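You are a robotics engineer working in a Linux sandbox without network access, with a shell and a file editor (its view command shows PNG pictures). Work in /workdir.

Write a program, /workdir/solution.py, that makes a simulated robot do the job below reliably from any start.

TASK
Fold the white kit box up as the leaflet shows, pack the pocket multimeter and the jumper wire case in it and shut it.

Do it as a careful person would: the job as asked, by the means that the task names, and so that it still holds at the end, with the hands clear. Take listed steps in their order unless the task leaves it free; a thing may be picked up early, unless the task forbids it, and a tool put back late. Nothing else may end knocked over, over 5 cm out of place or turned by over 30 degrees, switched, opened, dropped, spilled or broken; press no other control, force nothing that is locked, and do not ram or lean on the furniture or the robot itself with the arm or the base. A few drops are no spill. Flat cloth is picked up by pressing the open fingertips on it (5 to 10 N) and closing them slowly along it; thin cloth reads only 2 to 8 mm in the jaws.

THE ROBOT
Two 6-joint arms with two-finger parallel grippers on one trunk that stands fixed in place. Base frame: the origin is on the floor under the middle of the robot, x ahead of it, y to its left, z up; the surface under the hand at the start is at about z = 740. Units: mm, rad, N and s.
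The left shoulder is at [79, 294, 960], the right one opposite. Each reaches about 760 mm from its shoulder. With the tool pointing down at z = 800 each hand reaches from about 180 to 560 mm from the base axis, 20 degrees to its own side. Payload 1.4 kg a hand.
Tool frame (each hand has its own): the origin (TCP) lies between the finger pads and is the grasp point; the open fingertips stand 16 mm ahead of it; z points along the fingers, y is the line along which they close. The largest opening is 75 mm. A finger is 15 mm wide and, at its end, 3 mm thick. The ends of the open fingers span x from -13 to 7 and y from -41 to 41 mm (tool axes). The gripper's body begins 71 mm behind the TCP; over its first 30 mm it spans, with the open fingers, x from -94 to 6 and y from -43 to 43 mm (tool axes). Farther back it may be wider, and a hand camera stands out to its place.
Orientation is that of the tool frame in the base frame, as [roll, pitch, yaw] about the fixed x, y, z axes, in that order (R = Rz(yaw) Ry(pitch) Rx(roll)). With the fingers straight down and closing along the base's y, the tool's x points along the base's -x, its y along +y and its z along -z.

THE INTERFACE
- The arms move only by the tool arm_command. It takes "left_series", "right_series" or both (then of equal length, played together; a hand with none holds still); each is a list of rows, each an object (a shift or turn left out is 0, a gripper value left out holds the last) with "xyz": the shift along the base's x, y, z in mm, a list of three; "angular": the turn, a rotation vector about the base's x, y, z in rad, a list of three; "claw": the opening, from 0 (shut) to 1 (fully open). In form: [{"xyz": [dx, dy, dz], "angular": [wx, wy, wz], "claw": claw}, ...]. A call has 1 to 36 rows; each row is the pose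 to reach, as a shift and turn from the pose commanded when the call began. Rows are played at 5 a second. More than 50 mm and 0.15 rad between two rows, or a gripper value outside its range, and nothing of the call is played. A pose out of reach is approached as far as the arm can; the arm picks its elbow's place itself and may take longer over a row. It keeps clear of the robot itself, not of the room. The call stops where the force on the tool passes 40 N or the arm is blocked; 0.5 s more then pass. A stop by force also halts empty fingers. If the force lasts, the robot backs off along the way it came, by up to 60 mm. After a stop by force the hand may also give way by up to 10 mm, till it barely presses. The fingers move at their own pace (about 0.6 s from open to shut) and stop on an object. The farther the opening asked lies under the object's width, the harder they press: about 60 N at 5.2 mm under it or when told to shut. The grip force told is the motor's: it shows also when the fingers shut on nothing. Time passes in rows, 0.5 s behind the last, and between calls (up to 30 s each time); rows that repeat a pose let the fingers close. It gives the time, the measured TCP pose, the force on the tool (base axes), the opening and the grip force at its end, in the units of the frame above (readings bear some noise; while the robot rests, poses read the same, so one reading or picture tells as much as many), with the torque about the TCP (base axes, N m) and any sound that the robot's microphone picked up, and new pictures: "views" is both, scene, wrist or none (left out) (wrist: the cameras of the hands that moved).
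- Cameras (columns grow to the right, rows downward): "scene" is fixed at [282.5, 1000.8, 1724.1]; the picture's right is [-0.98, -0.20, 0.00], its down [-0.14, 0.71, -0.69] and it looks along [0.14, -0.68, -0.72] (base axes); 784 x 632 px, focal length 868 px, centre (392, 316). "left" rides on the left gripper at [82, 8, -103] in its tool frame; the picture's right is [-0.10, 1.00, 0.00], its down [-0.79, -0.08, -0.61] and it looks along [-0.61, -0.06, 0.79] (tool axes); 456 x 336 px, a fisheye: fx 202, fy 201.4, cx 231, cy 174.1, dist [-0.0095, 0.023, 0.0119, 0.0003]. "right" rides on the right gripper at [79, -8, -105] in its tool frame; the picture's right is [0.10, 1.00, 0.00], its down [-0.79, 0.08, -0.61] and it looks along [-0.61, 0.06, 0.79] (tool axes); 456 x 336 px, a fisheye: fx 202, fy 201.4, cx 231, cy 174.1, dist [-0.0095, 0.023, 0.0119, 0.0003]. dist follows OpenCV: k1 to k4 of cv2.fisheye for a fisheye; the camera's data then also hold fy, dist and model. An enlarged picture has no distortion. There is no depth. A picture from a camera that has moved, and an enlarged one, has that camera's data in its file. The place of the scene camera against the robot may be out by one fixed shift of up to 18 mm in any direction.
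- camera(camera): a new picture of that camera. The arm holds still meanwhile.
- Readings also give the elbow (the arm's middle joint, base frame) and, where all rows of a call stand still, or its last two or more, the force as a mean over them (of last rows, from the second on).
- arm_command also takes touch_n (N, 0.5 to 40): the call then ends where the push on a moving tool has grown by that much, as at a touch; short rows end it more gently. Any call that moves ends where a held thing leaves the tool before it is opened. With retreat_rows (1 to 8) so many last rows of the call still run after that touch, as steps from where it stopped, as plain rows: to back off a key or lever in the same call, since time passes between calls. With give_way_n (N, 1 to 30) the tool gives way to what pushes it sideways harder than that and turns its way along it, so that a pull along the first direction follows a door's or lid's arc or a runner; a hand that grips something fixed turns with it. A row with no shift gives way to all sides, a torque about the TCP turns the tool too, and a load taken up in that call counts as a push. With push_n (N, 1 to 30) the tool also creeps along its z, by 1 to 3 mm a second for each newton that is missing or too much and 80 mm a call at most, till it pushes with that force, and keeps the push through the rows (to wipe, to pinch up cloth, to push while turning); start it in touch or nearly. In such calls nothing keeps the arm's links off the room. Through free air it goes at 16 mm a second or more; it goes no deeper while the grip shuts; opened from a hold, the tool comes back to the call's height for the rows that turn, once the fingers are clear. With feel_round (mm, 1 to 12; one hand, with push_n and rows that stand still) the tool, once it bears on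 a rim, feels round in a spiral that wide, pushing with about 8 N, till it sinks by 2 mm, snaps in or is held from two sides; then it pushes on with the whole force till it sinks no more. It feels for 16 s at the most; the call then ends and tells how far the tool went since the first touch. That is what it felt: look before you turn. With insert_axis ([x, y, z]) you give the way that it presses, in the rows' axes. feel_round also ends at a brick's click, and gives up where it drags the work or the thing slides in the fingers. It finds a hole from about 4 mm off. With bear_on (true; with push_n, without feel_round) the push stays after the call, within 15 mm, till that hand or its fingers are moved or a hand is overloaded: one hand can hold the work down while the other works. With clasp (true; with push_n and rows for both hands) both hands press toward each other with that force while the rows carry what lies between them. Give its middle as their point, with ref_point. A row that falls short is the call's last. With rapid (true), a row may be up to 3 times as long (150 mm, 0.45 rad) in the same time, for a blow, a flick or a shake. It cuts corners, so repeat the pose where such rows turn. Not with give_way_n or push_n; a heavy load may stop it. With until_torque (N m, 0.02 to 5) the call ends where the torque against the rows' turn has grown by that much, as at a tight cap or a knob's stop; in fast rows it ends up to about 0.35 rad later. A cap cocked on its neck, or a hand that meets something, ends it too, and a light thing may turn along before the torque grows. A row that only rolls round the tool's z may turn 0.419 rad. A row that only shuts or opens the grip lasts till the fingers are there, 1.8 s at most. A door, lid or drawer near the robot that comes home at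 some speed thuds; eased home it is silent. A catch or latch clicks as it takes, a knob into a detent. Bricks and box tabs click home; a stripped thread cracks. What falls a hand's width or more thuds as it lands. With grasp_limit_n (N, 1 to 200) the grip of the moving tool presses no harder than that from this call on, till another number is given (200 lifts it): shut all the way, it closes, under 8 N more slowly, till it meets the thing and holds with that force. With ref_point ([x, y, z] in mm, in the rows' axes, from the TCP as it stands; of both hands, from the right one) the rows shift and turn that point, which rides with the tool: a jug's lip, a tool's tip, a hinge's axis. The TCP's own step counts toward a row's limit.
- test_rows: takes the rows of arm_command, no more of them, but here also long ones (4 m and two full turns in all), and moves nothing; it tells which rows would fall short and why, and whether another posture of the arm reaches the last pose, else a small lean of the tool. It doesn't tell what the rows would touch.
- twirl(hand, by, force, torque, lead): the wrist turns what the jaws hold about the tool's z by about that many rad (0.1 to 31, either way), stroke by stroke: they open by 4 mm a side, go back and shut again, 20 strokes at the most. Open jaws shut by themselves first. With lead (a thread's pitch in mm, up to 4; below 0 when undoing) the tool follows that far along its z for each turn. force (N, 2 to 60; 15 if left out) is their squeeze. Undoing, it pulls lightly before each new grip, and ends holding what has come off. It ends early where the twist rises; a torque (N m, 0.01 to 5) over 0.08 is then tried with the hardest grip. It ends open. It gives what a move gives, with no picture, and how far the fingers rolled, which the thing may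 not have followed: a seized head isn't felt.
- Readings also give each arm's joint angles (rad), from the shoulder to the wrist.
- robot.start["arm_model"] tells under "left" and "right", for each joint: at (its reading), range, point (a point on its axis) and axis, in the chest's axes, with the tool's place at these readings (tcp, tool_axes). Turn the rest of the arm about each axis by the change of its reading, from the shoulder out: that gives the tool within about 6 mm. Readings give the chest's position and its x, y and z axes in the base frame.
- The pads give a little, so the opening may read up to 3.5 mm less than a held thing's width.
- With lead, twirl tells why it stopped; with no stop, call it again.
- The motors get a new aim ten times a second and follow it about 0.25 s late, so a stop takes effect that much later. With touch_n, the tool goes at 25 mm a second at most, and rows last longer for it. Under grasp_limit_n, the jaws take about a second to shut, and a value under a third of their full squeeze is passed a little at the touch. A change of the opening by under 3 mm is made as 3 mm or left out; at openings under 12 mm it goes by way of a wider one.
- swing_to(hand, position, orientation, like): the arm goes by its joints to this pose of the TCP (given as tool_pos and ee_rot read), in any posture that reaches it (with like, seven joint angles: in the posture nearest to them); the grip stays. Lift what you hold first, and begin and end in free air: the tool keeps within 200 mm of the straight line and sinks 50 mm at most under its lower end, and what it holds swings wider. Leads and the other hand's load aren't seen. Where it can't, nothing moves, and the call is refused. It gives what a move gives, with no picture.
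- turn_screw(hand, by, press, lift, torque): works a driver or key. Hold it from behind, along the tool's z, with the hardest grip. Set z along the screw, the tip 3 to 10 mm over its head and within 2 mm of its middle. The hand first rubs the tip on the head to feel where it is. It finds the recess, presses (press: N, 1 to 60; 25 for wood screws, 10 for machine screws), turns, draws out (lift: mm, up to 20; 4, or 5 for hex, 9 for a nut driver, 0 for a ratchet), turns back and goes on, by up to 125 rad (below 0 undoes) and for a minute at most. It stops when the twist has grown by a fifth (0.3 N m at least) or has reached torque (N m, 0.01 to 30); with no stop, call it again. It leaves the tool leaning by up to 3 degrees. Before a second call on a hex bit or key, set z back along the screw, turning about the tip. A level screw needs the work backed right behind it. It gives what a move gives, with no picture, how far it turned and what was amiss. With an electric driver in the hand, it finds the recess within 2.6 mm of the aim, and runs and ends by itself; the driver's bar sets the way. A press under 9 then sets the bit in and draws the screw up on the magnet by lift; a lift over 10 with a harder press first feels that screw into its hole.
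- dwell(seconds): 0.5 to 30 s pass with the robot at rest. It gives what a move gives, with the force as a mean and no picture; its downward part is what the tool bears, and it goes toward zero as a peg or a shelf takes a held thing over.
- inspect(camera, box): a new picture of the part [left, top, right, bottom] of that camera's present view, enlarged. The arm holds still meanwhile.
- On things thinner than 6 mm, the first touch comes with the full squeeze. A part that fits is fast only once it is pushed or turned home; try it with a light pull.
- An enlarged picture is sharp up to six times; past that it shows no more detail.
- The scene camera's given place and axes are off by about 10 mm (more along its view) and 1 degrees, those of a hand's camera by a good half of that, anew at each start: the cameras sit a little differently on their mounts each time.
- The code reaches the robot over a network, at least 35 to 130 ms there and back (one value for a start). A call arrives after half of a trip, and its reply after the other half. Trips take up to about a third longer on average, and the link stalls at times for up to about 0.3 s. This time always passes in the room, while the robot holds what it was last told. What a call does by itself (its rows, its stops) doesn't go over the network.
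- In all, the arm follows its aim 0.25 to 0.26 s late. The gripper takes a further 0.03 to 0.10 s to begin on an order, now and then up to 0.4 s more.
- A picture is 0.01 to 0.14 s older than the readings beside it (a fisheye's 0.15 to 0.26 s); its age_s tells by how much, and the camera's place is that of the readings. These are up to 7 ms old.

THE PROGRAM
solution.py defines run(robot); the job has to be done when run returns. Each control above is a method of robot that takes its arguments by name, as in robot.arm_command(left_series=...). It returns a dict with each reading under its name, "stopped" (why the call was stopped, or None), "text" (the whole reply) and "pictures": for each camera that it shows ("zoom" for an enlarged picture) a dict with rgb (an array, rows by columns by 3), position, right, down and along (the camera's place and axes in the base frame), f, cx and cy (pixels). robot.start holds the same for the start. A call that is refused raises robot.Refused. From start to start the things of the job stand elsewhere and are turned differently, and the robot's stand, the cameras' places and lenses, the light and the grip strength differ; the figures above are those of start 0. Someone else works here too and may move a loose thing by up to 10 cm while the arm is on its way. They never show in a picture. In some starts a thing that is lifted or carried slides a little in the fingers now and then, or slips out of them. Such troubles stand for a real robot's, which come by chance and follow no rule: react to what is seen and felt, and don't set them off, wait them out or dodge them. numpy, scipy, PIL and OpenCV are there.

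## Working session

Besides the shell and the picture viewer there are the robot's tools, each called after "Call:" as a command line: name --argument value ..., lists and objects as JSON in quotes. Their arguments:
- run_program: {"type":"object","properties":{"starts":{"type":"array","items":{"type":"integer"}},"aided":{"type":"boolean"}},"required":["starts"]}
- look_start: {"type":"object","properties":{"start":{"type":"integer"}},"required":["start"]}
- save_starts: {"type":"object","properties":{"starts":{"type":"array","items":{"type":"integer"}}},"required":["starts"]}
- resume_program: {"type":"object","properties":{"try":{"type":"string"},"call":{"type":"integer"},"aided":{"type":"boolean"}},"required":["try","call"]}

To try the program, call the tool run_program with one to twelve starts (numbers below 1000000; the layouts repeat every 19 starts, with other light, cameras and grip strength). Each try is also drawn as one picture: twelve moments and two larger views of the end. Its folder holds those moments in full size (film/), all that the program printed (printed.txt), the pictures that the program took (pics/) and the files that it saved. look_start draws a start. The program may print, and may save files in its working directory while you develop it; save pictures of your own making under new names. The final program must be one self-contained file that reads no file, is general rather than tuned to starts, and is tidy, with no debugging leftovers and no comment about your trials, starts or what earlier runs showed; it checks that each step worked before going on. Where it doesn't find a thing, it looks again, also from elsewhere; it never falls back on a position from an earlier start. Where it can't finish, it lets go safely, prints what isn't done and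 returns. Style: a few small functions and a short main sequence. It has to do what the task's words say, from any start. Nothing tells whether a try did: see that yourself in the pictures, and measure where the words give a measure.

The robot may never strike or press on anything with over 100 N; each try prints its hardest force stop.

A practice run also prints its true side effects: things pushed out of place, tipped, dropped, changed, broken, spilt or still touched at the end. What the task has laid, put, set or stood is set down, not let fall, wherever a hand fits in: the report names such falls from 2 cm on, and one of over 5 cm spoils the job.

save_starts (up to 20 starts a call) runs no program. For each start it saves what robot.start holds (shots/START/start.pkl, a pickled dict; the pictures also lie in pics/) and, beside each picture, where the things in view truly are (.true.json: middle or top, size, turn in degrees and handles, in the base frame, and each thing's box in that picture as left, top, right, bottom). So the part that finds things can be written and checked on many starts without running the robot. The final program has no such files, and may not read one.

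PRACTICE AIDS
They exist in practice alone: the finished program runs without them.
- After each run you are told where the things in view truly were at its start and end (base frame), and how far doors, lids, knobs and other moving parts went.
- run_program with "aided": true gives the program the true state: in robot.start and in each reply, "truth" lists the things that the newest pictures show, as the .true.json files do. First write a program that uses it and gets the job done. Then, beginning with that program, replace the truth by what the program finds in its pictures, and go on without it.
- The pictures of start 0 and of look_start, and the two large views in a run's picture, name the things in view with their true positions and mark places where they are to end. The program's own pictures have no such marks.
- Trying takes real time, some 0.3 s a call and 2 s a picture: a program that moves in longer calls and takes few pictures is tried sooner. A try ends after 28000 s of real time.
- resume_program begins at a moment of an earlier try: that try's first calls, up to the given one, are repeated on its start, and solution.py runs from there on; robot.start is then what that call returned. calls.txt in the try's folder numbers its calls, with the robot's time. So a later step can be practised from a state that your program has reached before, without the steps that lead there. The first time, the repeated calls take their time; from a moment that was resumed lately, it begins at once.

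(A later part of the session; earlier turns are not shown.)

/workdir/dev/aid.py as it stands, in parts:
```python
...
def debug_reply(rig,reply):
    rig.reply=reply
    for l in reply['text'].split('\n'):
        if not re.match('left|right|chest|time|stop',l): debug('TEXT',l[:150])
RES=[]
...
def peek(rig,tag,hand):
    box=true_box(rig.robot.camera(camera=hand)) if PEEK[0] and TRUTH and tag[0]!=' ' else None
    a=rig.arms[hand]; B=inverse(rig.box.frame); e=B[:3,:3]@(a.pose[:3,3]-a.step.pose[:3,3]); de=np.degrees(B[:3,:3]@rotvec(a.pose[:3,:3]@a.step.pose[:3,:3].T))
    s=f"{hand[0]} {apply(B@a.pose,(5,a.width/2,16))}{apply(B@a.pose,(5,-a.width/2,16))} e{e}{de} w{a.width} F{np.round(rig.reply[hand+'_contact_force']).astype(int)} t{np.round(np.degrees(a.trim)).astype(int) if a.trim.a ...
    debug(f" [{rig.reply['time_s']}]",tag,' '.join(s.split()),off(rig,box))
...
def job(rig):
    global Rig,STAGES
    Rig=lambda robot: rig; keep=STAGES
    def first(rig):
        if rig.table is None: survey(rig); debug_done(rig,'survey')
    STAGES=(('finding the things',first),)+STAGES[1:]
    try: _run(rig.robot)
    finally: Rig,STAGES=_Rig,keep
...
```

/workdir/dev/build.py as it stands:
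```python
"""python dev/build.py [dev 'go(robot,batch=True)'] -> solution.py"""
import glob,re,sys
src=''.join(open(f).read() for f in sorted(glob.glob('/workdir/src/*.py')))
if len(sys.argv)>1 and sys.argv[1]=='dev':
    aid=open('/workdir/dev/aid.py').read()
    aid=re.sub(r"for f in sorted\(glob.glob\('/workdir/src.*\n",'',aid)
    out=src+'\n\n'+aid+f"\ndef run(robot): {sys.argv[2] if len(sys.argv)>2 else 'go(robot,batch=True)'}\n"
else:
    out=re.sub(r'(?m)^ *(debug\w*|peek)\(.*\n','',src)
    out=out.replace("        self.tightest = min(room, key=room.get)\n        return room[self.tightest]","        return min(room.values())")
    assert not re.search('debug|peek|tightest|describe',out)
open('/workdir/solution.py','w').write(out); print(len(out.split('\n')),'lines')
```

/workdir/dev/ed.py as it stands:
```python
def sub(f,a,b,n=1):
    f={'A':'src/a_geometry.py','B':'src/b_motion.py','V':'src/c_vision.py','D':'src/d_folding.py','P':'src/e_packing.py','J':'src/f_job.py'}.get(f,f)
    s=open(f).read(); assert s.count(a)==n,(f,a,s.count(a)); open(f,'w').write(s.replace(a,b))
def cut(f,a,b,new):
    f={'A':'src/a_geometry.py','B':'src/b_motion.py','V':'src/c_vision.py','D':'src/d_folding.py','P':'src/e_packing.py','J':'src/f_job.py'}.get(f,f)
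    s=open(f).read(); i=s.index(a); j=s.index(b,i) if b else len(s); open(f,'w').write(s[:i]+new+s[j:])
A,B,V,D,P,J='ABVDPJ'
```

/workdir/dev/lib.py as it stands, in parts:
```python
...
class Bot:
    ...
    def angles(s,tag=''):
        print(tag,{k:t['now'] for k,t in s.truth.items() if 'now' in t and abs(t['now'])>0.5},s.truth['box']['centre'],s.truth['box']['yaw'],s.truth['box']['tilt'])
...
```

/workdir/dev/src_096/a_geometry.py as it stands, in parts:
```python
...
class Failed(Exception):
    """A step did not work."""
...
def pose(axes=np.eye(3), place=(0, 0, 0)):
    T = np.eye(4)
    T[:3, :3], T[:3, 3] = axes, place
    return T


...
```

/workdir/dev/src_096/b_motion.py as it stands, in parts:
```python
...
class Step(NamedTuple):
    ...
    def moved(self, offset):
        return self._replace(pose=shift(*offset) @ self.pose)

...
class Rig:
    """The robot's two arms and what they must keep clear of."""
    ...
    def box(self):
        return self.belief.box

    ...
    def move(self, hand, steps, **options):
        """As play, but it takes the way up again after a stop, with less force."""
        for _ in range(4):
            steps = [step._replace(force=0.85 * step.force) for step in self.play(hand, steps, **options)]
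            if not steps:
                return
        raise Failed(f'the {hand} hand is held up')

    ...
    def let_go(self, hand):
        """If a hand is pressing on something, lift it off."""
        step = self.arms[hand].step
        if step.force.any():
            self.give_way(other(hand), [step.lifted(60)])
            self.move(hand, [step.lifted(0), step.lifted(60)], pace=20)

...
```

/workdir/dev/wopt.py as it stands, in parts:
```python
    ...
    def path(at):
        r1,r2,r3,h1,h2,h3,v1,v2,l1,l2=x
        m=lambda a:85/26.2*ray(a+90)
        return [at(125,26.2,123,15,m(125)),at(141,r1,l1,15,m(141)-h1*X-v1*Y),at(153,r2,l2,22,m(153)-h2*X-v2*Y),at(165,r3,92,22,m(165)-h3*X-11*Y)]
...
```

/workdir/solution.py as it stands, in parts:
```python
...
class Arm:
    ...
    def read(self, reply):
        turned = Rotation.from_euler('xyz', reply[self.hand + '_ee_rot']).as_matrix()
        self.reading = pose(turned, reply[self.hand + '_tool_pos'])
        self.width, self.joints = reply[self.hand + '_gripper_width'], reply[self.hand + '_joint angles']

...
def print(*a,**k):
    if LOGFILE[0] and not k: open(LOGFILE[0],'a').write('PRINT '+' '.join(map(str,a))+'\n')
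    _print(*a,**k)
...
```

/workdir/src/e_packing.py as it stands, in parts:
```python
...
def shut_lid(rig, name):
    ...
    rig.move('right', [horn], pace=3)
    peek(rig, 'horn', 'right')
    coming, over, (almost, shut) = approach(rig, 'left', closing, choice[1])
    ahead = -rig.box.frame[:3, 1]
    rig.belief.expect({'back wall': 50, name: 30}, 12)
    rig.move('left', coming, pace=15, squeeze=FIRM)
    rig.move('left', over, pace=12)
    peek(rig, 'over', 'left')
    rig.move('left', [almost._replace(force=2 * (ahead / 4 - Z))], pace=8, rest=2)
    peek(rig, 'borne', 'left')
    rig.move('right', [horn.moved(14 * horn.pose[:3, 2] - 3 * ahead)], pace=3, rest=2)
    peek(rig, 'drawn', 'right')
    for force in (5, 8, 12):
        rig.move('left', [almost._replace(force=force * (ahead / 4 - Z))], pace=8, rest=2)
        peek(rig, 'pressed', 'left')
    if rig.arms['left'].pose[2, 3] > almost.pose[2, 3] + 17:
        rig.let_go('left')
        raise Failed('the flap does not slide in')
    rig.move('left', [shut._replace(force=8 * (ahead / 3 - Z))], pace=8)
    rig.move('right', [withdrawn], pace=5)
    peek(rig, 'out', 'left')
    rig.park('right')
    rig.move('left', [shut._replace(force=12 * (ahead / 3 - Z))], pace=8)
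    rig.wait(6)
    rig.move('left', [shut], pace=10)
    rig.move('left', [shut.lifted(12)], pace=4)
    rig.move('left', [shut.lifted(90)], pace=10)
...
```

Call:
resume_program --try "096_start64" --call 656 --aided true

```text
start 64: the program ran to its end; ended at 1496 s after 120 calls; force stops 1, the hardest at 40 N; side effects: none; picture: runs/098_start64/film.png
truly, at the start (base frame, mm): white kit box middle [277.0, 149.0, 741.0], turned 8.0 degrees; pocket multimeter middle [248.0, -201.0, 751.0], turned -151.0 degrees; white kit box inside top [276.0, 151.0, 743.0], turned 8.0 degrees; jumper wire case middle [556.0, -142.0, 749.0], turned 11.0 degrees; white kit box front wall middle [292.0, 45.0, 741.0], turned to -0.0 degrees (shut 90.0, open 0.0); white kit box right side middle [396.0, 167.0, 741.0], turned to 0.0 degrees (shut 90.0, open 0.0); white kit box back wall middle [262.0, 254.0, 741.0], turned to -0.0 degrees (shut 90.0, open 0.0); white kit box wall top middle [296.0, 19.0, 741.0], turned to -0.0 degrees (shut 90.0, open 0.0); white kit box left side middle [158.0, 132.0, 741.0], turned to 0.0 degrees (shut 90.0, open 0.0); white kit box right front ear middle [411.0, 60.0, 741.0], turned to -0.0 degrees (shut 90.0, open 0.0); white kit box inner wall middle [299.0, -7.0, 741.0], turned to 0.0 degrees (shut 90.0, open 0.0); white kit box right back ear middle [380.0, 270.0, 741.0], turned to 0.0 degrees (shut 90.0, open 0.0); white kit box left front ear middle [173.0, 26.0, 741.0], turned to -0.0 degrees (shut 90.0, open 0.0); white kit box left back ear middle [143.0, 236.0, 741.0], turned to 0.0 degrees (shut 90.0, open 0.0); white kit box lid middle [247.0, 353.0, 741.0], turned to 0.0 degrees (shut 90.0,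 open 0.0); white kit box right lid wing middle [356.0, 371.0, 741.0], turned to 0.0 degrees (shut 90.0, open 0.0)
truly, at the end (base frame, mm): white kit box inside top [382.0, 52.0, 743.0], turned 1.0 degrees; white kit box back wall middle [381.0, 133.0, 765.0], turned to 87.5 degrees (shut 90.0, open 0.0)
truly, parts that move: white kit box front wall turns from 90 (shut) to 0 (open) degrees: -0 at the start, -3.7 to 90.7 on the way, 89.5 at the end; white kit box right side turns from 90 (shut) to 0 (open) degrees: 0 at the start, 0 to 148.7 on the way, 89.6 at the end; white kit box back wall turns from 90 (shut) to 0 (open) degrees: -0 at the start, -1 to 90.5 on the way, 87.5 at the end; white kit box wall top turns from 90 (shut) to 0 (open) degrees: -0 at the start, -0.3 to 80.5 on the way, 77.7 at the end; white kit box left side turns from 90 (shut) to 0 (open) degrees: 0 at the start, 0 to 159.9 on the way, 91.3 at the end; white kit box right front ear turns from 90 (shut) to 0 (open) degrees: -0 at the start, -29.3 to 134.1 on the way, 89.6 at the end; white kit box inner wall turns from 90 (shut) to 0 (open) degrees: 0 at the start, 0 to 125.7 on the way, 101.3 at the end; white kit box right back ear turns from 90 (shut) to 0 (open) degrees: 0 at the start, -29.8 to 149 on the way, 89.4 at the end
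EXT head pan, tilt: [-0.197, 1.148]
TEXT head pan, tilt: [-0.197, 1.148]
[1374.9] #62 pack jumper wire case 177/191s1 176/192s0 > 384,58,1.2 | d-2,-0,-0.1 rfe=90
TEXT head pan, tilt: [-0.197, 1.148]
TEXT head pan, tilt: [-0.197, 1.148]
Trying again, as the jumper wire case has to be taken another way.
TEXT head pan, tilt: [-0.197, 1.148]
TEXT head pan, tilt: [-0.197, 1.148]
[1386.6] #64 pack jumper wire case 186/203s1 184/202s1 > 384,57,1.3 | d-2,0,-0.2 rfe=90
TEXT head pan, tilt: [-0.197, 1.148]
TEXT head pan, tilt: [-0.197, 1.148]
TEXT head pan, tilt: [-0.197, 1.148]
TEXT head pan, tilt: [-0.197, 1.148]
TEXT head pan, tilt: [-0.197, 1.148]
TEXT head pan, tilt: [-0.197, 1.148]
TEXT head pan, tilt: [-0.197, 1.148]
TEXT head pan, tilt: [-0.197, 1.148]
TEXT head pan, tilt: [-0.197, 1.148]
TEXT head pan, tilt: [-0.197, 1.148]
TEXT head pan, tilt: [-0.197, 1.148]
TEXT head pan, tilt: [-0.197, 1.148]
TEXT head pan, tilt: [-0.197, 1.148]
TEXT head pan, tilt: [-0.197, 1.148]
TEXT head pan, tilt: [-0.197, 1.148]
TEXT head pan, tilt: [-0.197, 1.148]
TEXT head pan, tilt: [-0.197, 1.148]
TEXT head pan, tilt: [-0.197, 1.148]
[1423.1] #69 pack jumper wire case 194/210s1 197/212s1 > 384,58,1.3 | d-1,-0,-0.2 rfe=90 lfp=75
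TEXT head pan, tilt: [-0.197, 1.148]
TEXT head pan, tilt: [-0.197, 1.148]
TEXT head pan, tilt: [-0.197, 1.148]
TEXT head pan, tilt: [-0.197, 1.148]
TEXT head pan, tilt: [-0.197, 1.148]
TEXT head pan, tilt: [-0.197, 1.148]
TEXT head pan, tilt: [-0.197, 1.148]
TEXT head pan, tilt: [-0.197, 1.148]
TEXT head pan, tilt: [-0.197, 1.148]
TEXT head pan, tilt: [-0.197, 1.148]
TEXT head pan, tilt: [-0.197, 1.148]
TEXT head pan, tilt: [-0.197, 1.148]
TEXT head pan, tilt: [-0.197, 1.148]
TEXT head pan, tilt: [-0.197, 1.148]
TEXT head pan, tilt: [-0.197, 1.148]
TEXT head pan, tilt: [-0.197, 1.148]
TEXT head pan, tilt: [-0.197, 1.148]
TEXT head pan, tilt: [-0.197, 1.148]
TEXT head pan, tilt: [-0.197, 1.148]
TEXT head pan, tilt: [-0.197, 1.148]
TEXT head pan, tilt: [-0.197, 1.148]
TEXT head pan, tilt: [-0.197, 1.148]
TEXT head pan, tilt: [-0.197, 1.148]
TEXT head pan, tilt: [-0.197, 1.148]
TEXT head pan, tilt: [-0.197, 1.148]
TEXT head pan, tilt: [-0.197, 1.148]
TEXT head pan, tilt: [-0.197, 1.148]
TEXT head pan, tilt: [-0.197, 1.148]
TEXT head pan, tilt: [-0.197, 1.148]
[1488.6] #73 shut_lid lid 182/182s2 182/182s1 174/174s1 175/175s0 > bw=89 l=93 384,51,1.1 | d-2,-0,-0.3 rfe=90 wt=78 lfp=85
The box is folded up, packed and shut.
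TEXT head pan, tilt: [-0.197, 1.148]
```

```bash
cd /workdir; sed -i "s/left|right|chest|time|stop'/left|right|chest|time|stop|head'/" dev/aid.py; for r in 097_start57 098_start64; do grep -v "^TEXT" runs/$r/log.txt | sed 's/\[ */[/g; s/  */ /g' | cut -c1-200; echo; done
```

```text
 plan shut the lid 30 90 0 -90 25 21.8 jumper wire case
 look 63 161/165s1 384,62,-2.6 rs=91 ls=91 rfe=89 lfe=88 rbe=87 lbe=88 fw=89 wt=80 iw=99 bw=21 l=2 rlw=102 llw=104 lfp=75 | d1,2,0.7 wt=77
 [1362.5] horn r [-8.4 -67.8 41.9][-8.4 -67.8 41.9] e[-1.8 -2.1 -5. ][-0.8 0.3 -0.2] w0.0 F[-2 0 0] t[0 -1 0 0 0 0] | d1,2,0.7 wt=77
 look 64 211/213s2 385,60,-2.7 rs=90 ls=92 rfe=89 lfe=88 rbe=87 lbe=88 fw=91 wt=80 iw=99 bw=21 l=1 rlw=103 llw=104 lfp=75 | d1,3,0.8 wt=77
 [1378.5] over l [-5.6 -13.8 101.1][-5.6 -13.8 101.1] e[1. 1.5 11.7][-0.5 0.2 0.2] w0.0 F[-1 3 6] t | d1,3,1.0 wt=77 iw=102 bw=90 l=59
 [1380.2] borne l [-5.3 -20. 86.5][-5.3 -20. 86.5] e[1.2 3.6 13.3][-0.5 0.1 0.2] w0.0 F[0 3 8] t | d1,3,0.9 wt=77 iw=102 bw=90 l=67 lfp=92
 [1382.4] drawn r [-10.1 -61.1 37.3][-10.1 -61.1 37.3] e[-3.2 -6.9 2.5][-0.8 0.7 -0. ] w0.0 F[-2 -2 3] t[0 -1 0 0 0 0] | d1,3,0.9 wt=77 iw=102 bw=90 l=68 lfp=99
 [1383.9] pressed l [-4.8 -21.9 77.5][-4.8 -21.9 77.5] e[1.7 1.7 4.3][-0.4 0. 0.1] w0.0 F[0 2 6] t | d1,3,0.9 wt=77 iw=102 bw=90 l=72 lfp=106
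 [1385.3] pressed l [-5. -21. 62.6][-5. -21. 62.6] e[1.3 2.2 -10.4][1.1 -0.6 0.1] w0.0 F[0 1 3] t | d1,3,0.9 wt=77 iw=102 bw=87 l=84 lfp=110
 [1386.8] pressed l [-5.5 -20.6 56. ][-5.5 -20.6 56. ] e[0.9 2.5 -16.9][1.6 -0.6 -0.2] w0.0 F[1 1 5] t | d1,3,0.9 wt=77 iw=102 bw=87 l=88 lfp=114
 [1391.2] out l [-6.5 -28.4 43.4][-6.5 -28.4 43.4] e[0. -2.4 -7.9][0.1 -0.4 -0.5] w0.0 F[1 0 2] t | d-0,-5,0.3 wt=77 iw=102 bw=88 l=95 lfp=85
 plan look z[-0.01,-0.26,-0.97]x[0.05,0.96,-0.26] 25.0 strain
 plan look z[-0.0,-0.0,-1.0]x[0.05,1.0,-0.0] 23.2 joints
[1417.0] #66 shut_lid lid 182/182s2 181/181s1 160/161s1 161/163s0 > bw=88 l=93 383,52,-2.9 | d1,3,0.6 wt=77 iw=102 lfp=85
PRINT The box is folded up, packed and shut.

 plan carry the jumper wire case @341,61,-179 -1 0 0 0 10.5 pocket multimeter
 item jumper wire case [558. -140. 10.] 0.57
 [1318.2] taken r [192.4 -191.9 1. ][143.4 -199.6 1.1] e[-1.7 -0.9 -2.9][-0.2 0.1 0. ] w49.5 F[0 0 0] t[0 0 1 -1 0 0] | d-1,-1,-0.1 rfe=90
STOP 1326.4 row 27 (right hand): the held thing left the tool; the commanded [] 27/36 q [30 46 86 48 91 -4] dq [1 -1 2 -1 0 -4] gap 4 F [-1 -2 0]
PRINT Trying again, as the jumper wire case slipped out.
 plan look z[-0.01,0.5,-0.87]x[0.02,-0.87,-0.5] 25.0 strain
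 plan look z[-0.0,0.0,-1.0]x[0.02,-1.0,-0.0] 25.0 strain
 recognise jumper wire case 80 ('@414,-115,109', 740.0, 0.0)
[1339.2] #58 pack jumper wire case 193/210s1 191/210s1 > 383,58,1.4 | d-0,-1,-0.3 rfe=90
 plan carry the jumper wire case @341,61,-179 -1 0 0 0 10.9 pocket multimeter
 recognise jumper wire case 88 ('@412,-114,109', 740.0, 0.0)
 [1357.6] taken r [10.2 -151.1 3.9][25.5 -198.2 3.6] e[-0.5 0.3 -0.3][0.1 0.4 0.1] w49.5 F[0 1 1] t[0 0 0 0 0 0] | d-0,-1,-0.3 rfe=90
 [1369.2] dropped r [-61.3 -60.5 74.9][9.1 -60.6 74.8] e[1.5 -0.6 0.9][0.2 0.1 -0. ] w70.4 F[0 0 0] t | d-0,-1,-0.3 rfe=90
item [358.0, 18.0, 780.0] -179.0
PRINT Trying again, as test drop.
 plan look z[-0.01,0.5,-0.87]x[0.02,-0.87,-0.5] 25.0 strain
 plan look z[-0.01,0.26,-0.97]x[0.02,-0.97,-0.26] 25.0 strain
 recognise jumper wire case 78 ('@358,9,1', 774.3, 32.0)
[1374.9] #62 pack jumper wire case 177/191s1 176/192s0 > 384,58,1.2 | d-2,-0,-0.1 rfe=90
 plan carry the jumper wire case @342,61,1 1 30 0 0 9.3 pocket multimeter
 recognise jumper wire case 84 ('@360,12,-179', 772.7, 32.0)
PRINT Trying again, as the jumper wire case has to be taken another way.
 plan look z[-0.01,0.5,-0.87]x[0.02,-0.87,-0.5] 25.0 strain
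[1386.6] #64 pack jumper wire case 186/203s1 184/202s1 > 384,57,1.3 | d-2,0,-0.2 rfe=90
 plan carry the jumper wire case @342,60,-179 -1 -30 0 0 9.3 pocket multimeter
 recognise jumper wire case 91 ('@360,13,-179', 771.9, 32.0)
 [1399.2] taken r [-50.7 -47.3 33.7][-1.2 -47.3 33.7] e[-0.4 -1. -5. ][-0.3 -0. -0. ] w49.5 F[0 0 0] t[0 0 0 0 0 0] | d-2,0,-0.2 rfe=90
 [1406.9] carried r [-67.1 -2.9 56. ][-17.6 -2.8 55.8] e[-0.3 -1.2 -0.2][-0.2 0.2 0.1] w49.5 F[0 1 0] t | d-2,0,-0.2 rfe=90
 recognise jumper wire case 90 ('@2,0,90', 22.7, 150.0)
 slid [0. 0. 0.] [0. 0. 0.]
 [1412.7] down r [-72.3 -6.2 0.9][-22.8 -6.4 0.3] e[-5.3 -4.3 -4.8][-1.4 0.7 -0.2] w49.5 F[-1 -1 3] t[0 0 0 -1 0 0] | d-2,0,-0.2 rfe=90
 plan look z[-0.01,0.26,-0.97]x[0.02,-0.97,-0.26] 25.0 strain
 recognise jumper wire case 83 ('@338,56,-179', 743.0, 0.0)
 plan look z[-0.01,0.5,-0.87]x[0.02,-0.87,-0.5] 25.0 strain
[1423.1] #69 pack jumper wire case 194/210s1 197/212s1 > 384,58,1.3 | d-1,-0,-0.2 rfe=90 lfp=75
 plan shut the lid 30 90 0 -90 25 22.6 jumper wire case
 look 70 182/191s1 383,58,1.1 rs=91 ls=93 rfe=85 lfe=89 rbe=88 lbe=88 fw=89 wt=80 iw=99 bw=22 rlw=102 llw=103 lfp=79 | d-1,-0,-0.1 rfe=90 lfp=75
 [1435.2] horn r [-7.7 -67.5 40.6][-7.7 -67.5 40.6] e[-1.3 -1.8 -6.3][-0.8 -0. -0.2] w0.0 F[1 2 0] t[0 0 0 0 0 0] | d-1,-0,-0.1 rfe=90 lfp=75
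 look 71 195/203s2 383,57,0.9 rs=89 ls=93 rfe=85 lfe=89 rbe=87 lbe=87 fw=91 wt=80 iw=99 bw=22 rlw=102 llw=104 lfp=79 | d-1,1,0.2 rfe=90 lfp=75
 [1450.6] over l [-6.2 -16. 101. ][-6.2 -16. 101. ] e[0.2 -0.6 11.6][-0.9 -0.2 -0.1] w0.0 F[-1 1 6] t | d-1,0,0.1 rfe=90 bw=90 l=60
 [1452.3] borne l [-5.4 -20.7 87. ][-5.4 -20.7 87. ] e[1. 3.1 13.8][-0.9 -0.1 0.1] w0.0 F[-2 4 9] t | d-1,0,0.2 rfe=90 bw=90 l=67 lfp=92
 [1454.6] drawn r [-9.2 -60.4 34.7][-9.2 -60.4 34.7] e[-2.8 -5.4 -0.1][-1.1 0.5 0.2] w0.0 F[-1 -2 2] t[0 0 0 0 0 0] | d-1,0,0.1 rfe=90 bw=90 l=69 lfp=100
 [1456.0] pressed l [-4.6 -23.5 75.3][-4.6 -23.5 75.3] e[1.8 0.1 2.2][-0.5 -0.4 -0.1] w0.0 F[1 1 6] t | d-1,0,0.2 rfe=90 bw=90 l=74 lfp=108
 [1457.5] pressed l [-5.3 -21.4 61.8][-5.3 -21.4 61.8] e[1.2 1.8 -11.2][1.2 -0.3 -0. ] w0.0 F[1 -1 4] t | d-1,0,0.2 rfe=90 bw=87 l=85 lfp=111
 [1458.9] pressed l [-5.5 -21.6 56. ][-5.5 -21.6 56. ] e[0.8 1.5 -16.9][1.4 -0.9 -0. ] w0.0 F[1 1 6] t | d-1,0,0.2 rfe=90 bw=87 l=88 lfp=114
 [1463.4] out l [-6. -28.7 44.9][-6. -28.7 44.9] e[0.4 -2.6 -6.5][-0.3 -0.6 -0.4] w0.0 F[0 -1 4] t | d-1,-6,-0.3 rfe=90 wt=78 bw=88 l=94 lfp=86
 plan look z[0.0,-0.26,-0.97]x[-0.02,0.97,-0.26] 25.0 strain
 plan look z[0.0,-0.26,-0.97]x[-0.02,0.97,-0.26] 25.0 strain
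[1488.6] #73 shut_lid lid 182/182s2 182/182s1 174/174s1 175/175s0 > bw=89 l=93 384,51,1.1 | d-2,-0,-0.3 rfe=90 wt=78 lfp=85
PRINT The box is folded up, packed and shut.
```

```bash
cd /workdir; cat >> dev/aid.py <<'EOF'

def test2(rig):
    "the horn set too deep at first, so that the flap sticks"
    global horn_at
    keep=horn_at; n=[0]; move=Rig.move
    def deep(box,tilt,roll,x,depth=8): return keep(box,tilt,roll,x,DEEP if rig.box.angles['lid']<20 or rig.box.angles['lid']==30 else depth)
    horn_at=deep
    try: job(rig)
    finally: horn_at=keep
DEEP=18
EOF
python dev/build.py dev 'go(robot,f=test2,batch=True)'
```

```text
2203 lines
```

Call:
resume_program --try "096_start57" --call 714 --aided true

```text
start 57: the program ran to its end; ended at 1469 s after 73 calls; force stops 0; side effects: none; picture: runs/099_start57/film.png
truly, at the start (base frame, mm): white kit box middle [355.0, 145.0, 741.0], turned 22.0 degrees; pocket multimeter middle [308.0, -149.0, 751.0], turned 38.0 degrees; white kit box inside top [354.0, 147.0, 743.0], turned 22.0 degrees; jumper wire case middle [461.0, -93.0, 749.0], turned -78.0 degrees; white kit box back wall middle [315.0, 243.0, 741.0], turned to -0.0 degrees (shut 90.0, open 0.0); white kit box right side middle [466.0, 191.0, 741.0], turned to 0.0 degrees (shut 90.0, open 0.0); white kit box right back ear middle [426.0, 288.0, 741.0], turned to 0.0 degrees (shut 90.0, open 0.0); white kit box left side middle [244.0, 100.0, 741.0], turned to 0.0 degrees (shut 90.0, open 0.0); white kit box left back ear middle [204.0, 197.0, 741.0], turned to 0.0 degrees (shut 90.0, open 0.0); white kit box front wall middle [395.0, 48.0, 741.0], turned to -0.0 degrees (shut 90.0, open 0.0); white kit box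 lid middle [277.0, 335.0, 741.0], turned to -0.0 degrees (shut 90.0, open 0.0); white kit box wall top middle [405.0, 23.0, 741.0], turned to -0.0 degrees (shut 90.0, open 0.0); white kit box right lid wing middle [377.0, 380.0, 741.0], turned to 0.0 degrees (shut 90.0, open 0.0); white kit box right front ear middle [507.0, 92.0, 741.0], turned to -0.0 degrees (shut 90.0, open 0.0); white kit box left lid wing middle [174.0, 296.0, 741.0], turned to 0.0 degrees (shut 90.0, open 0.0); white kit box left front ear middle [284.0, 0.0, 741.0], turned to -0.0 degrees (shut 90.0, open 0.0)
truly, at the end (base frame, mm): white kit box middle [385.0, 52.0, 741.0], turned -2.0 degrees; white kit box back wall middle [387.0, 135.0, 765.0], turned to 87.5 degrees (shut 90.0, open 0.0)
truly, parts that move: white kit box back wall turns from 90 (shut) to 0 (open) degrees: -0 at the start, -0 to 90.5 on the way, 87.5 at the end; white kit box right side turns from 90 (shut) to 0 (open) degrees: 0 at the start, 0 to 89.6 on the way, 89.6 at the end; white kit box right back ear turns from 90 (shut) to 0 (open) degrees: 0 at the start, 0 to 89.6 on the way, 89.4 at the end; white kit box left side turns from 90 (shut) to 0 (open) degrees: 0 at the start, 0 to 90.2 on the way, 90.2 at the end; white kit box left back ear turns from 90 (shut) to 0 (open) degrees: 0 at the start, 0 to 90 on the way, 89.4 at the end; white kit box front wall turns from 90 (shut) to 0 (open) degrees: -0 at the start, -0 to 89.6 on the way, 89.6 at the end; white kit box lid turns from 90 (shut) to 0 (open) degrees: -0 at the start, -0 to 94.9 on the way, 94.6 at the end; white kit box wall top turns from 90 (shut) to 0 (open) degrees: -0 at the start, -0 to 77.4 on the way, 77.1 at the end
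Trying again, as the flap does not slide in.
The box is folded up, packed and shut.
```

```bash
cd /workdir; grep -v "^TEXT" runs/099_start57/log.txt | sed 's/\[ */[/g; s/  */ /g' | cut -c1-200
```

```text
 plan shut the lid 30 90 0 -90 25 12.6 jumper wire case
 look 63 151/155s1 385,62,-2.4 rs=91 ls=91 rfe=89 lfe=88 rbe=87 lbe=88 fw=89 wt=80 iw=99 bw=21 l=2 rlw=102 llw=104 lfp=75 | d1,2,0.5 wt=77
 [1362.8] horn r [-9.4 -60.9 33.3][-9.4 -60.9 33.3] e[-2.8 -1.9 -6. ][-1.1 0.4 0.2] w0.0 F[1 2 1] t[0 0 0 1 0 0] | d1,2,0.5 wt=77
 look 64 206/211s2 385,61,-2.6 rs=89 ls=92 rfe=89 lfe=88 rbe=87 lbe=88 fw=91 wt=80 iw=99 bw=22 l=1 rlw=103 llw=104 lfp=75 | d1,3,0.8 wt=77
 [1378.2] over l [-6.5 -5.2 115.5][-6.5 -5.2 115.5] e[0. 10.1 26.1][-0. 0.4 0.5] w0.0 F[0 6 13] t | d1,3,0.8 rbe=90 wt=77 iw=102 bw=90 l=50
 [1379.9] borne l [-7.1 -3.3 110.4][-7.1 -3.3 110.4] e[-0.6 20. 37.3][1. 0.4 1.2] w0.0 F[-1 12 19] t | d1,2,1.0 wt=77 iw=102 bw=81 l=62 lfp=60
 [1382.2] drawn r [-10.9 -58.9 32.4][-10.9 -58.9 32.4] e[-4. -11.3 5. ][-0.6 0.8 0.9] w0.0 F[-6 -9 7] t[0 0 0 1 0 0] | d1,2,1.2 wt=77 iw=102 bw=81 l=62 lfp=60
 [1383.6] pressed l [-6.9 -3.3 110.1][-6.9 -3.3 110.1] e[-0.4 20. 37. ][1. 0.7 1.2] w0.0 F[-1 12 23] t | d1,2,1.1 wt=77 iw=102 bw=81 l=62 lfp=60
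 [1385.1] pressed l [-6.8 -3. 109.7][-6.8 -3. 109.7] e[-0.3 20.3 36.6][1. 0.7 1.3] w0.0 F[0 12 26] t | d1,1,1.1 wt=77 iw=102 bw=81 l=62 lfp=60
 [1386.5] pressed l [-7.7 -2.3 105.4][-7.7 -2.3 105.4] e[-1.1 21.1 32.2][1.2 1. 1.4] w0.0 F[0 13 29] t | d1,1,1.3 wt=77 iw=102 bw=81 l=62 lfp=60
PRINT Trying again, as the flap does not slide in.
 plan look z[-0.01,-0.26,-0.97]x[0.04,0.96,-0.26] 25.0 lid flap
travel left -1.2 lid flap
[1399.7] #65 shut_lid lid 174/180s2 171/180s1 > bw=43 l=36 385,56,-1.9 | d0,4,0.5 wt=77 iw=102 l=34
 plan shut the lid 30 90 0 -90 25 20.5 strain
 look 66 128/131s2 384,59,-1.7 rs=90 ls=92 rfe=89 lfe=88 rbe=87 lbe=88 fw=90 wt=80 iw=99 bw=44 l=36 rlw=101 llw=103 lfp=78 | d2,1,0.4 wt=77 iw=102 lfp=75
 [1410.4] horn r [-9.9 -66.9 40.4][-9.9 -66.9 40.4] e[-3.3 -1. -6.5][-1.2 0.5 0.2] w0.0 F[2 1 1] t[0 0 -1 0 0 0] | d2,1,0.4 wt=77 iw=102 lfp=75
 look 67 207/210s1 386,58,-1.8 rs=90 ls=91 rfe=89 lfe=88 rbe=87 lbe=88 fw=91 wt=80 iw=99 bw=44 l=35 rlw=101 llw=104 lfp=78 | d-0,2,0.4 wt=77 iw=102 lfp=75
 [1423.6] over l [-5.8 -13.7 101.7][-5.8 -13.7 101.7] e[0.5 1.7 12.3][-0.7 -0.4 0.2] w0.0 F[1 0 4] t | d-0,2,0.6 wt=77 iw=102 bw=87 l=63
 [1425.3] borne l [-4.8 -19.9 85.8][-4.8 -19.9 85.8] e[1.7 3.7 12.5][-0.4 0.2 0.1] w0.0 F[-1 4 8] t | d-0,2,0.6 wt=77 iw=102 bw=88 l=71 lfp=92
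 [1427.5] drawn r [-13.1 -59.5 33.6][-13.1 -59.5 33.6] e[-4.6 -4.5 -1.3][-0.9 0.9 0.5] w0.0 F[0 -2 2] t[0 0 -1 0 0 0] | d-0,2,0.7 wt=77 iw=102 bw=88 l=72 lfp=100
 [1429.0] pressed l [-4.6 -22.6 76.6][-4.6 -22.6 76.6] e[1.9 1. 3.4][-0.3 -0.2 -0. ] w0.0 F[0 1 6] t | d-0,2,0.6 wt=77 iw=102 bw=89 l=75 lfp=107
 [1430.4] pressed l [-5. -21.9 62.8][-5. -21.9 62.8] e[1.4 1.4 -10.3][0.7 -0.4 -0. ] w0.0 F[0 0 2] t | d-0,2,0.6 wt=77 iw=102 bw=87 l=85 lfp=113
 [1431.9] pressed l [-5. -21.8 58.3][-5. -21.8 58.3] e[1.3 1.3 -14.6][1.4 -0.8 -0. ] w0.0 F[1 2 7] t | d-0,2,0.6 wt=77 iw=102 bw=87 l=87 lfp=114
 [1436.3] out l [-6.1 -28.4 43.4][-6.1 -28.4 43.4] e[0.4 -2.3 -7.9][0.1 -0.3 -0.2] w0.0 F[1 0 2] t | d-1,-6,0.1 wt=77 iw=102 bw=88 l=95 lfp=85
 plan look z[-0.01,-0.26,-0.97]x[0.03,0.97,-0.26] 25.0 strain
 plan look z[-0.0,-0.0,-1.0]x[0.03,1.0,-0.0] 22.7 joints
[1462.0] #69 shut_lid lid 180/181s2 180/181s1 161/161s1 160/161s0 > bw=89 l=93 384,49,-2.1 | d0,3,0.3 wt=77 iw=102 lfp=85
PRINT The box is folded up, packed and shut.
```

```bash
cd /workdir; cat > /tmp/e3.py <<'EOF'
import sys; sys.path.insert(0,'dev')
from ed import *
cut(P,"    rig.move('left', [almost._replace(force=2 * (ahead / 4 - Z))], pace=8, rest=2)","        rig.move('left', [almost._replace(force=force",
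'''    rig.move('right', [horn.moved(14 * horn.pose[:3, 2] - 3 * ahead)], pace=3, rest=2)  # draws the flap's edge along
    peek(rig, 'drawn', 'right')
    for force in (2, 5, 8, 12):
''')
sub(P,'''    if rig.arms['left'].pose[2, 3] > almost.pose[2, 3] + 17:
        rig.let_go('left')
        raise Failed('the flap does not slide in')
''','''        if rig.arms['left'].pose[2, 3] > almost.pose[2, 3] + 19:
            rig.let_go('left')
            raise Failed('the flap does not slide in')
''')
EOF
python /tmp/e3.py; sed -i 's/^DEEP=18/DEEP=12/' dev/aid.py; python dev/build.py dev 'go(robot,f=test2,batch=True)'
```

```text
2201 lines
```

Call:
resume_program --try "096_start57" --call 714 --aided true

```text
start 57: the program ran to its end; ended at 1422 s after 40 calls; force stops 0; side effects: none; picture: runs/100_start57/film.png
truly, at the start (base frame, mm): white kit box middle [355.0, 145.0, 741.0], turned 22.0 degrees; pocket multimeter middle [308.0, -149.0, 751.0], turned 38.0 degrees; white kit box inside top [354.0, 147.0, 743.0], turned 22.0 degrees; jumper wire case middle [461.0, -93.0, 749.0], turned -78.0 degrees; white kit box back wall middle [315.0, 243.0, 741.0], turned to -0.0 degrees (shut 90.0, open 0.0); white kit box right side middle [466.0, 191.0, 741.0], turned to 0.0 degrees (shut 90.0, open 0.0); white kit box right back ear middle [426.0, 288.0, 741.0], turned to 0.0 degrees (shut 90.0, open 0.0); white kit box left side middle [244.0, 100.0, 741.0], turned to 0.0 degrees (shut 90.0, open 0.0); white kit box left back ear middle [204.0, 197.0, 741.0], turned to 0.0 degrees (shut 90.0, open 0.0); white kit box front wall middle [395.0, 48.0, 741.0], turned to -0.0 degrees (shut 90.0, open 0.0); white kit box lid middle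 [277.0, 335.0, 741.0], turned to -0.0 degrees (shut 90.0, open 0.0); white kit box wall top middle [405.0, 23.0, 741.0], turned to -0.0 degrees (shut 90.0, open 0.0); white kit box right lid wing middle [377.0, 380.0, 741.0], turned to 0.0 degrees (shut 90.0, open 0.0); white kit box right front ear middle [507.0, 92.0, 741.0], turned to -0.0 degrees (shut 90.0, open 0.0); white kit box left lid wing middle [174.0, 296.0, 741.0], turned to 0.0 degrees (shut 90.0, open 0.0); white kit box left front ear middle [284.0, 0.0, 741.0], turned to -0.0 degrees (shut 90.0, open 0.0)
truly, at the end (base frame, mm): white kit box back wall middle [387.0, 136.0, 765.0], turned to 87.5 degrees (shut 90.0, open 0.0)
truly, parts that move: white kit box back wall turns from 90 (shut) to 0 (open) degrees: -0 at the start, -0 to 90.5 on the way, 87.5 at the end; white kit box right side turns from 90 (shut) to 0 (open) degrees: 0 at the start, 0 to 89.7 on the way, 89.7 at the end; white kit box right back ear turns from 90 (shut) to 0 (open) degrees: 0 at the start, 0 to 90 on the way, 90 at the end; white kit box left side turns from 90 (shut) to 0 (open) degrees: 0 at the start, 0 to 90.2 on the way, 90.2 at the end; white kit box left back ear turns from 90 (shut) to 0 (open) degrees: 0 at the start, 0 to 90 on the way, 89.4 at the end; white kit box front wall turns from 90 (shut) to 0 (open) degrees: -0 at the start, -0 to 89.6 on the way, 89.6 at the end; white kit box lid turns from 90 (shut) to 0 (open) degrees: -0 at the start, -0 to 94.8 on the way, 94.8 at the end; white kit box wall top turns from 90 (shut) to 0 (open) degrees: -0 at the start, -0 to 77.4 on the way, 77.2 at the end
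The box is folded up, packed and shut.
```

```bash
cd /workdir; grep -v "^TEXT" runs/100_start57/log.txt | sed 's/\[ */[/g; s/  */ /g' | cut -c1-200
```

```text
 plan shut the lid 30 90 0 -90 25 18.0 jumper wire case
 look 63 186/190s1 384,62,-2.6 rs=91 ls=91 rfe=89 lfe=88 rbe=87 lbe=88 fw=89 wt=80 iw=99 bw=21 l=2 rlw=102 llw=104 lfp=75 | d1,2,0.6 wt=77
 [1360.6] horn r [-7.3 -64.2 37.9][-7.3 -64.2 37.9] e[-0.7 -1.3 -6.1][-0.3 0.5 -0.2] w0.0 F[0 2 1] t[0 0 0 0 0 0] | d1,2,0.6 wt=77
 look 64 210/214s2 385,60,-2.7 rs=89 ls=92 rfe=89 lfe=88 rbe=87 lbe=88 fw=91 wt=80 iw=99 bw=21 l=1 rlw=103 llw=104 lfp=75 | d1,3,0.8 wt=77
 [1376.6] over l [-6.4 -12.5 105.5][-6.4 -12.5 105.5] e[0.1 2.6 16.2][0.1 -0.1 -0.1] w0.0 F[0 3 7] t | d1,3,0.7 rbe=90 wt=77 iw=102 bw=90 l=57
 [1378.8] drawn r [-8.5 -58.9 34.4][-8.5 -58.9 34.4] e[-1.5 -7.3 2.5][-0.2 0.3 -0.1] w0.0 F[-2 -3 4] t[0 0 0 0 0 0] | d1,3,0.7 rbe=90 wt=77 iw=102 bw=90 l=57 lfp=80
 [1380.5] pressed l [-5.3 -20.6 81.7][-5.3 -20.6 81.7] e[1.1 2.9 8.5][-0.1 -0.1 0.3] w0.0 F[1 2 4] t | d1,3,0.8 rbe=90 wt=77 iw=102 bw=90 l=70 lfp=104
 [1381.9] pressed l [-4.9 -21.3 74.8][-4.9 -21.3 74.8] e[1.5 2.3 1.6][-0.3 -0. 0.3] w0.0 F[2 2 4] t | d1,3,0.7 rbe=90 wt=77 iw=102 bw=90 l=74 lfp=111
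 [1383.4] pressed l [-5.1 -21.9 66.1][-5.1 -21.9 66.1] e[1.3 1.4 -6.9][0.7 -0.4 -0.1] w0.0 F[1 1 4] t | d1,3,0.7 rbe=90 wt=77 iw=102 bw=90 l=79 lfp=116
 [1384.8] pressed l [-5.4 -19.8 58.4][-5.4 -19.8 58.4] e[1. 3.3 -14.5][1.7 -0.5 -0.1] w0.0 F[1 2 6] t | d1,3,0.7 rbe=90 wt=77 iw=102 bw=87 l=87 lfp=115
 [1389.3] out l [-7.2 -28.2 44.2][-7.2 -28.2 44.2] e[-0.7 -2.1 -7.2][-0.2 -0.2 -0.3] w0.0 F[0 0 3] t | d-1,-7,0.1 rbe=90 wt=77 iw=102 bw=88 l=94 lfp=86
 plan look z[-0.01,-0.26,-0.97]x[0.05,0.96,-0.26] 25.0 strain
 plan look z[-0.0,-0.0,-1.0]x[0.05,1.0,-0.0] 23.1 joints
[1415.0] #66 shut_lid lid 184/184s3 184/184s1 160/161s1 159/161s0 > bw=88 l=93 383,50,-3.1 | d0,3,0.2 rbe=90 wt=77 iw=102 lfp=85
PRINT The box is folded up, packed and shut.
```

```bash
cd /workdir; cp -r src dev/src_100; python dev/build.py; python -m pyflakes solution.py 2>&1 | head; awk 'length>125' solution.py | wc -l; awk '{ if (length>m) m=length } END {print m}' solution.py; grep -n "#" solution.py | grep -v "# -----" | cut -c1-190; python -c "import ast,sys; t=ast.parse(open('solution.py').read()); 
for n in ast.walk(t):
    if isinstance(n,ast.FunctionDef) and n.end_lineno-n.lineno>32: print(n.name,n.end_lineno-n.lineno)"
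```

```text
1998 lines
python3.13: No module named pyflakes
15
133
94:JOINT_STIFFNESS = np.array([70, 70, 70, 10, 10, 10]) * 1e3  # N mm per rad
95:TIP = np.array([-1.5, 0, 16])  # between the fingertips, in the tool frame
97:FIRM = 55  # a limit on the squeeze that lets the gripper use its whole strength, in N
153:FINGERTIP_BALLS = 24  # so many of the first balls are the part of the fingers that works on things
201:# Its frame lies under the middle of the base: y points to the lid, x to the right side.
288:JOINT_SLACK = np.radians([0.12, 0.12, 0.12, 0.3, 0.3, 0.3])  # what differs from one posture to the next
372:        self.mount = None  # the camera's frame in the tool's
373:        self.trim = np.zeros(6)  # what is added to the command against the joints' friction
429:        self.things = {}  # blocks, by name
430:        self.faces = {}  # the patterns on the items' tops
431:        self.astray = set()  # the items that have to be looked for
432:        self.table = None  # the corners of its top
433:        self.worker = 'left'  # the hand that last came to the box
434:        self.leads = dict.fromkeys(PANELS, 0.0)  # how much harder a finger is to push inward on each panel
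633:        self.errors = None  # of its arm in this posture, once they are known
675:FINGER_MARKS = np.array([(4.5, -39.4, 13.9), (6.5, -61.0, -63.0), (4.5, 39.4, 13.9), (2.8, 62.5, -69.6)])  # left hand
915:SLOTS = {'pocket multimeter': (42, 4, CARD), 'jumper wire case': (-42, 4, CARD)}  # their places in the box
997:SURVEY_VIEWS = (  # the hand, its place and its pointing
1177:    moment: float = 130  # what it takes to fold the crease, in N mm
1178:    rock: float = 26  # by how many degrees the hand rocks to lift the edge
1179:    press: tuple = ()  # the way on which a finger presses the panel over
1182:# Each stage of a press: the panel's angle, the fingertip's distance from the crease, the fingers' lean and opening,
1183:# and the force inward and downward, beyond what folds the crease.
1192:LOW_EDGE = 15  # an edge that lies lower over the table is nipped up before it is taken
1480:        else:  # a wall that is curled already has to be raised by the outer finger
1536:    with contextlib.suppress(Failed):  # little of the box shows from here, but the right hand has hold of it
1582:    for width in (21, 23, 25, 25):  # the tabs slide best under a light press, and go in under a firm one
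1817:    rig.move('right', [horn.moved(14 * horn.pose[:3, 2] - 3 * ahead)], pace=3, rest=2)  # draws the flap's edge along
1834:    except Failed:  # a lid that does not hold springs back
1840:BEST_PLACE = np.array([382, 55, -2])  # where both arms reach all round the box
1841:NEAREST = 212  # nearer to the robot, its stand is in the hands' way
1961:    achieve(rig, 'front wall', lambda _: rig.box.angles['front wall'] > 84, lock_front)  # unlocked, it springs back
fit_outline 33
nip 65
bend 40
fold_ear 33
roll_over 47
press_home 47
transfer 39
shut_lid 53
```

```bash
cd /workdir; cat dev/dry.py; grep -n "TEXT\|Trying" runs/09[4-6]_start*/log.txt | grep -v "head pan" | sed 's/^[^:]*:[0-9]*://' | sed 's/[0-9.]\+/N/g' | sort | uniq -c | sort -rn | head -20
```

```text
exec(open('/workdir/dev/fake.py').read())
OUT=[]
def debug(*a):
    if str(a[0])[0]!=' ': OUT.append(' '.join(str(fmt(x)) for x in a))
def print_(*a): OUT.append(' '.join(a))
def debug_done(rig,what):
    if what=='carried': OUT.append('carried '+place_of(rig.box))
    if 'aside' in what: OUT.append(what+describe(rig.things[what[6:]].frame))
def one(n):
    global print
    p=print; print=print_; OUT.clear(); t=time.time(); rig=layout(n)
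    try: job(rig)
    except Failed as e: OUT.append('FAILED '+str(e))
    print=p
    return f'{n} ({time.time()-t:.0f}s): '+'; '.join(list(dict.fromkeys(OUT)))
if __name__=='__main__':
    from multiprocessing import Pool
    for r in Pool(2).imap(one,eval(sys.argv[1])): print(r[:600],flush=True)
     36 TEXT heard: click, click
      4 PRINT Trying again, as the jumper wire case is not where it wasN
      3 PRINT Trying again, as no room to fold the right front earN
      2 PRINT Trying again, as the jaws missed the jumper wire caseN
      2 PRINT Trying again, as the box is not where it wasN
      1 PRINT Trying again, as the jumper wire case slipped outN
      1 PRINT Trying again, as the card does not lie flat in the jawsN
```

```bash
cd /workdir; cat dev/fake.py; grep -B6 -A3 "box is not where" runs/09[4-6]_start*/log.txt | grep -v "head pan" | sed 's/\[ */[/g; s/  */ /g; s/^runs.//; s/.log.txt//' | cut -c1-210; grep -v "^ \|^TEXT head" runs/096_start64/log.txt | cut -c1-200 | head -22
```

```text
# offline stand-in for the robot: follows commands exactly, takes no pictures
exec(open('/workdir/dev/aid.py').read())
START=pickle.load(open('/workdir/shots/15/start.pkl','rb'))
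class Fake:
    Refused=KeyError
    def __init__(s): s.start=START; s.r={**START,'text':'time'}; s.rows=0; s.calls=0; s.limit=0; s.item=2
    def arm_command(s,**k):
        s.calls+=1; s.limit=k.get('grasp_limit_n',s.limit)
        for h in HANDS:
            if h+'_series' in k:
                r=k[h+'_series'][-1]; s.rows+=len(k[h+'_series'])
                s.r[h+'_tool_pos']=np.array(s.r[h+'_tool_pos'])+r['xyz']
                s.r[h+'_ee_rot']=(Rotation.from_rotvec(r['angular'])*Rotation.from_euler('xyz',s.r[h+'_ee_rot'])).as_euler('xyz')
                s.r[h+'_gripper_width']=max({16:45,30:52}.get(s.limit,6.3),r['claw']*75)
        return {**s.r,'text':'heard: click' if s.r['left_gripper_width']==22 else 'time'}
    def dwell(s,**k): return s.r
PEEK[0]=False
def debug_reply(rig,reply): rig.reply=reply
def look(rig,hand): pass
def Picture(rig,hand): pass
def find_item(*a): return True
def spot(*a): return True
def gone(*a): return False
def face_of(*a): return None
def slid(*a): return np.eye(4)
class Picture:
    def __init__(s,*a): pass
def overview(rig,names=()): vantage(rig,rig.worker,apply(rig.box.frame,(0,0.7*np.mean([np.mean(PANELS[n].outline,0)[1] for n in names] or [60]),0)),330)
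def fake_rig(x,y,yaw):
    rig=Rig(Fake()); RIG[0]=rig; rig.belief.reset(PLACE_PART,(x,y,yaw),1); rig.table=np.array([(100,-500),(800,-500),(800,700),(100,700)],float); rig.park('left'); rig.park('right'); return rig
LEAF={0:(613,254,-13,190,-392),1:(564,104,10,153,-494),2:(560,256,-6,149,-401),3:(694,226,-3,292,-296),4:(705,202,-5,288,-449),5:(603,153,-5,192,-494),6:(554,190,6,152,-398),7:(552,194,-4,153,-443),8:(607,160,-3,148,-407),9:(692,136,7,236,-443),15:(635,175,11,200,-430)}
def layout(n):
    T={t['name']:t for t in json.load(open(f'/workdir/shots/{n}/pics/000_scene.true.json'))['things']}; P=lambda k:(*T[k]['centre'][:2],T[k]['yaw'])
    rig=fake_rig(*P('white kit box')); x,y,a,near,end=LEAF[n]
    rig.things={'leaflet':leaflet_at(on_table(x,y,a)),**{k:item_at(k,on_table(*P(k))) for k in ITEM_SIZES}}
    rig.table=np.array([(near,end),(800,end),(800,700),(near,700)],float); return rig
095_start41-[735.4] #37 raise_front front wall 145/153s2 143/153s1 > fw=41 wt=24 iw=6 372,55,-2.0 | d-2,1,-0.1 fw=45 wt=-1 iw=25
095_start41- plan roll the wall over right -45 0 1 9.5 joints
095_start41- look 38 113/204s1 374,55,-2.2 rs=91 ls=93 rfe=89 lfe=88 rbe=-41 lbe=-33 fw=41 wt=22 iw=6 | d-3,0,0.1 fw=45 wt=-1 iw=25
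095_start41- [748.3] over r [39.5 -53.8 27.7][39.5 -101.8 28. ] e[1. -1.1 -9.7][-0.4 0.1 -0.1] w48.0 F[-1 0 4] t | d-3,0,0.1 fw=85 wt=11 iw=124
095_start41- [754.5] squeezed r [38.9 -75.6 7.3][38.9 -83.9 7.4] e[0.3 -0.4 -2.1][-0.7 -0.3 0.2] w8.3 F[2 3 16] t | d-3,0,0.1 fw=91 wt=57 iw=122
095_start41- plan prop the inner wall 10 13.2 arm
095_start41:PRINT Trying again, as the box is not where it was.
095_start41- plan look z[-0.01,-0.26,-0.97]x[0.04,0.97,-0.26] 25.0 strain
095_start41-[779.3] #40 lock_front front wall 3/28s1 101/105s2 101/105s1 > fw=46 wt=50 iw=53 375,47,-1.6 | d-4,0,0.1 fw=52 wt=32 iw=72
095_start41- plan roll the wall over right -45 0 1 9.5 joints
--
096_start62-TEXT heard: click, click
096_start62- [692.4] push l [-52.7 -59.3 -2.5][-48.6 -70.7 5.7] e[-2.9 2.8 -6.9][0.9 0.2 0.1] w14.6 F[0 2 19] t | d-1,-3,0.3 rfe=90 lfe=90 wt=80 iw=99
096_start62- plan look z[0.01,0.26,-0.97]x[-0.03,-0.97,-0.26] 25.0 strain
096_start62- box [396. 94. -20.7] 0.32
096_start62-[703.6] #33 lock_front front wall 27/148s5 98/140s6 107/153s4 > lfe=84 fw=60 wt=80 iw=99 401,105,-19.1 | d-3,-39,-0.2 z781.0 lfe=90 fw=90
096_start62- plan move the box left side left 0 0 1 25.0 strain
096_start62:PRINT Trying again, as the box is not where it was.
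096_start62- plan look z[-0.08,-0.24,-0.97]x[0.32,0.91,-0.26] 25.0 strain
096_start62- box [390. 76. -20.1] 0.45
096_start62-[722.8] #35 lock_front front wall 55/171s2 47/108s1 100/119s1 100/120s1 > fw=63 390,76,-20.1 | d-0,-18,0.3 lfe=90 fw=90
[49.5] #10 survey 153/156s2 153/156s0 101/110s2 116/127s2 90/131s1 110/176s1 115/120s1 96/158s1 142/148s2 59/63s1 125/135s2 > 278,148,8.2 | d-1,2,0.1 
STOP 129.3 row 6 (left hand): the force on the tool passed its limit at 40  [] 6/7 q [ 27  52 101  47  80 -55] dq [ 1  7  5  2 -9  1] gap 90 F [ 2 -1  0]
[212.8] #13 bend right side 80/92s2 81/92s1 > rs=88 rfe=-14 rbe=-13 266,147,8.8 | d-1,0,0.3 
[237.7] #15 carried 156/171s4 163/171s2 > rs=82 381,57,-1.4 | d-3,-1,-0.1 
[377.7] #18 bend left side 169/190s5 169/190s1 > ls=95 lfe=-42 lbe=-40 381,57,-1.4 | d-1,1,0.1 
[427.8] #20 fold_ear right front ear 152/190s2 153/188s1 > rfe=70 380,57,-1.1 | d-0,0,-0.1 
[459.3] #22 fold_ear right front ear 156/190s1 155/189s1 > rfe=79 379,56,-1.1 | d0,2,-0.2 
plan fold the right front ear right -27.0 90.0 1 0 150 -34.2 joints
PRINT Trying again, as no room to fold the right front ear.
[468.2] #23 fold_ear right front ear 190/221s1 190/220s1 > 379,57,-1.1 | d-0,0,-0.3 
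travel right 3.9 joints
[517.7] #25 fold_ear left front ear 155/186s4 154/185s1 > ls=93 lfe=55 381,57,1.6 | d1,3,0.1 ls=90
[557.3] #27 fold_ear left front ear 164/190s1 165/190s1 > lfe=89 382,58,1.9 | d0,2,-0.2 ls=91
travel right 1.1 joints
[681.4] #30 raise_front front wall 191/216s1 196/218s1 > fw=44 wt=10 iw=17 381,60,2.0 | d1,-0,-0.1 wt=2 iw=23
TEXT heard: click, click
[743.3] #34 lock_front front wall 133/150s4 133/149s1 > rs=88 rfe=86 fw=90 wt=80 iw=99 382,60,2.0 | d-1,-1,-0.2 rfe=90
[800.6] #36 fold_ear left back ear 169/178s1 172/178s0 > lbe=87 383,58,2.0 | d-2,1,-0.2 rfe=90
[852.9] #38 fold_ear right back ear 163/167s1 163/167s0 > rbe=87 383,58,1.9 | d-2,1,-0.0 rfe=90
[971.8] #41 bend right lid wing 174/176s1 175/177s0 > rlw=103 383,59,2.7 | d-2,0,-0.1 rfe=90 rlw=172
[1095.0] #44 bend left lid wing 167/169s1 167/169s0 > llw=104 384,58,1.2 | d-1,0,0.0 rfe=90
[1212.5] #47 bend_flap lid flap 184/185s1 183/185s0 > fw=93 lfp=76 384,57,1.2 | d-1,1,0.1 rfe=90 fw=90 wt=78 lfp=127
```

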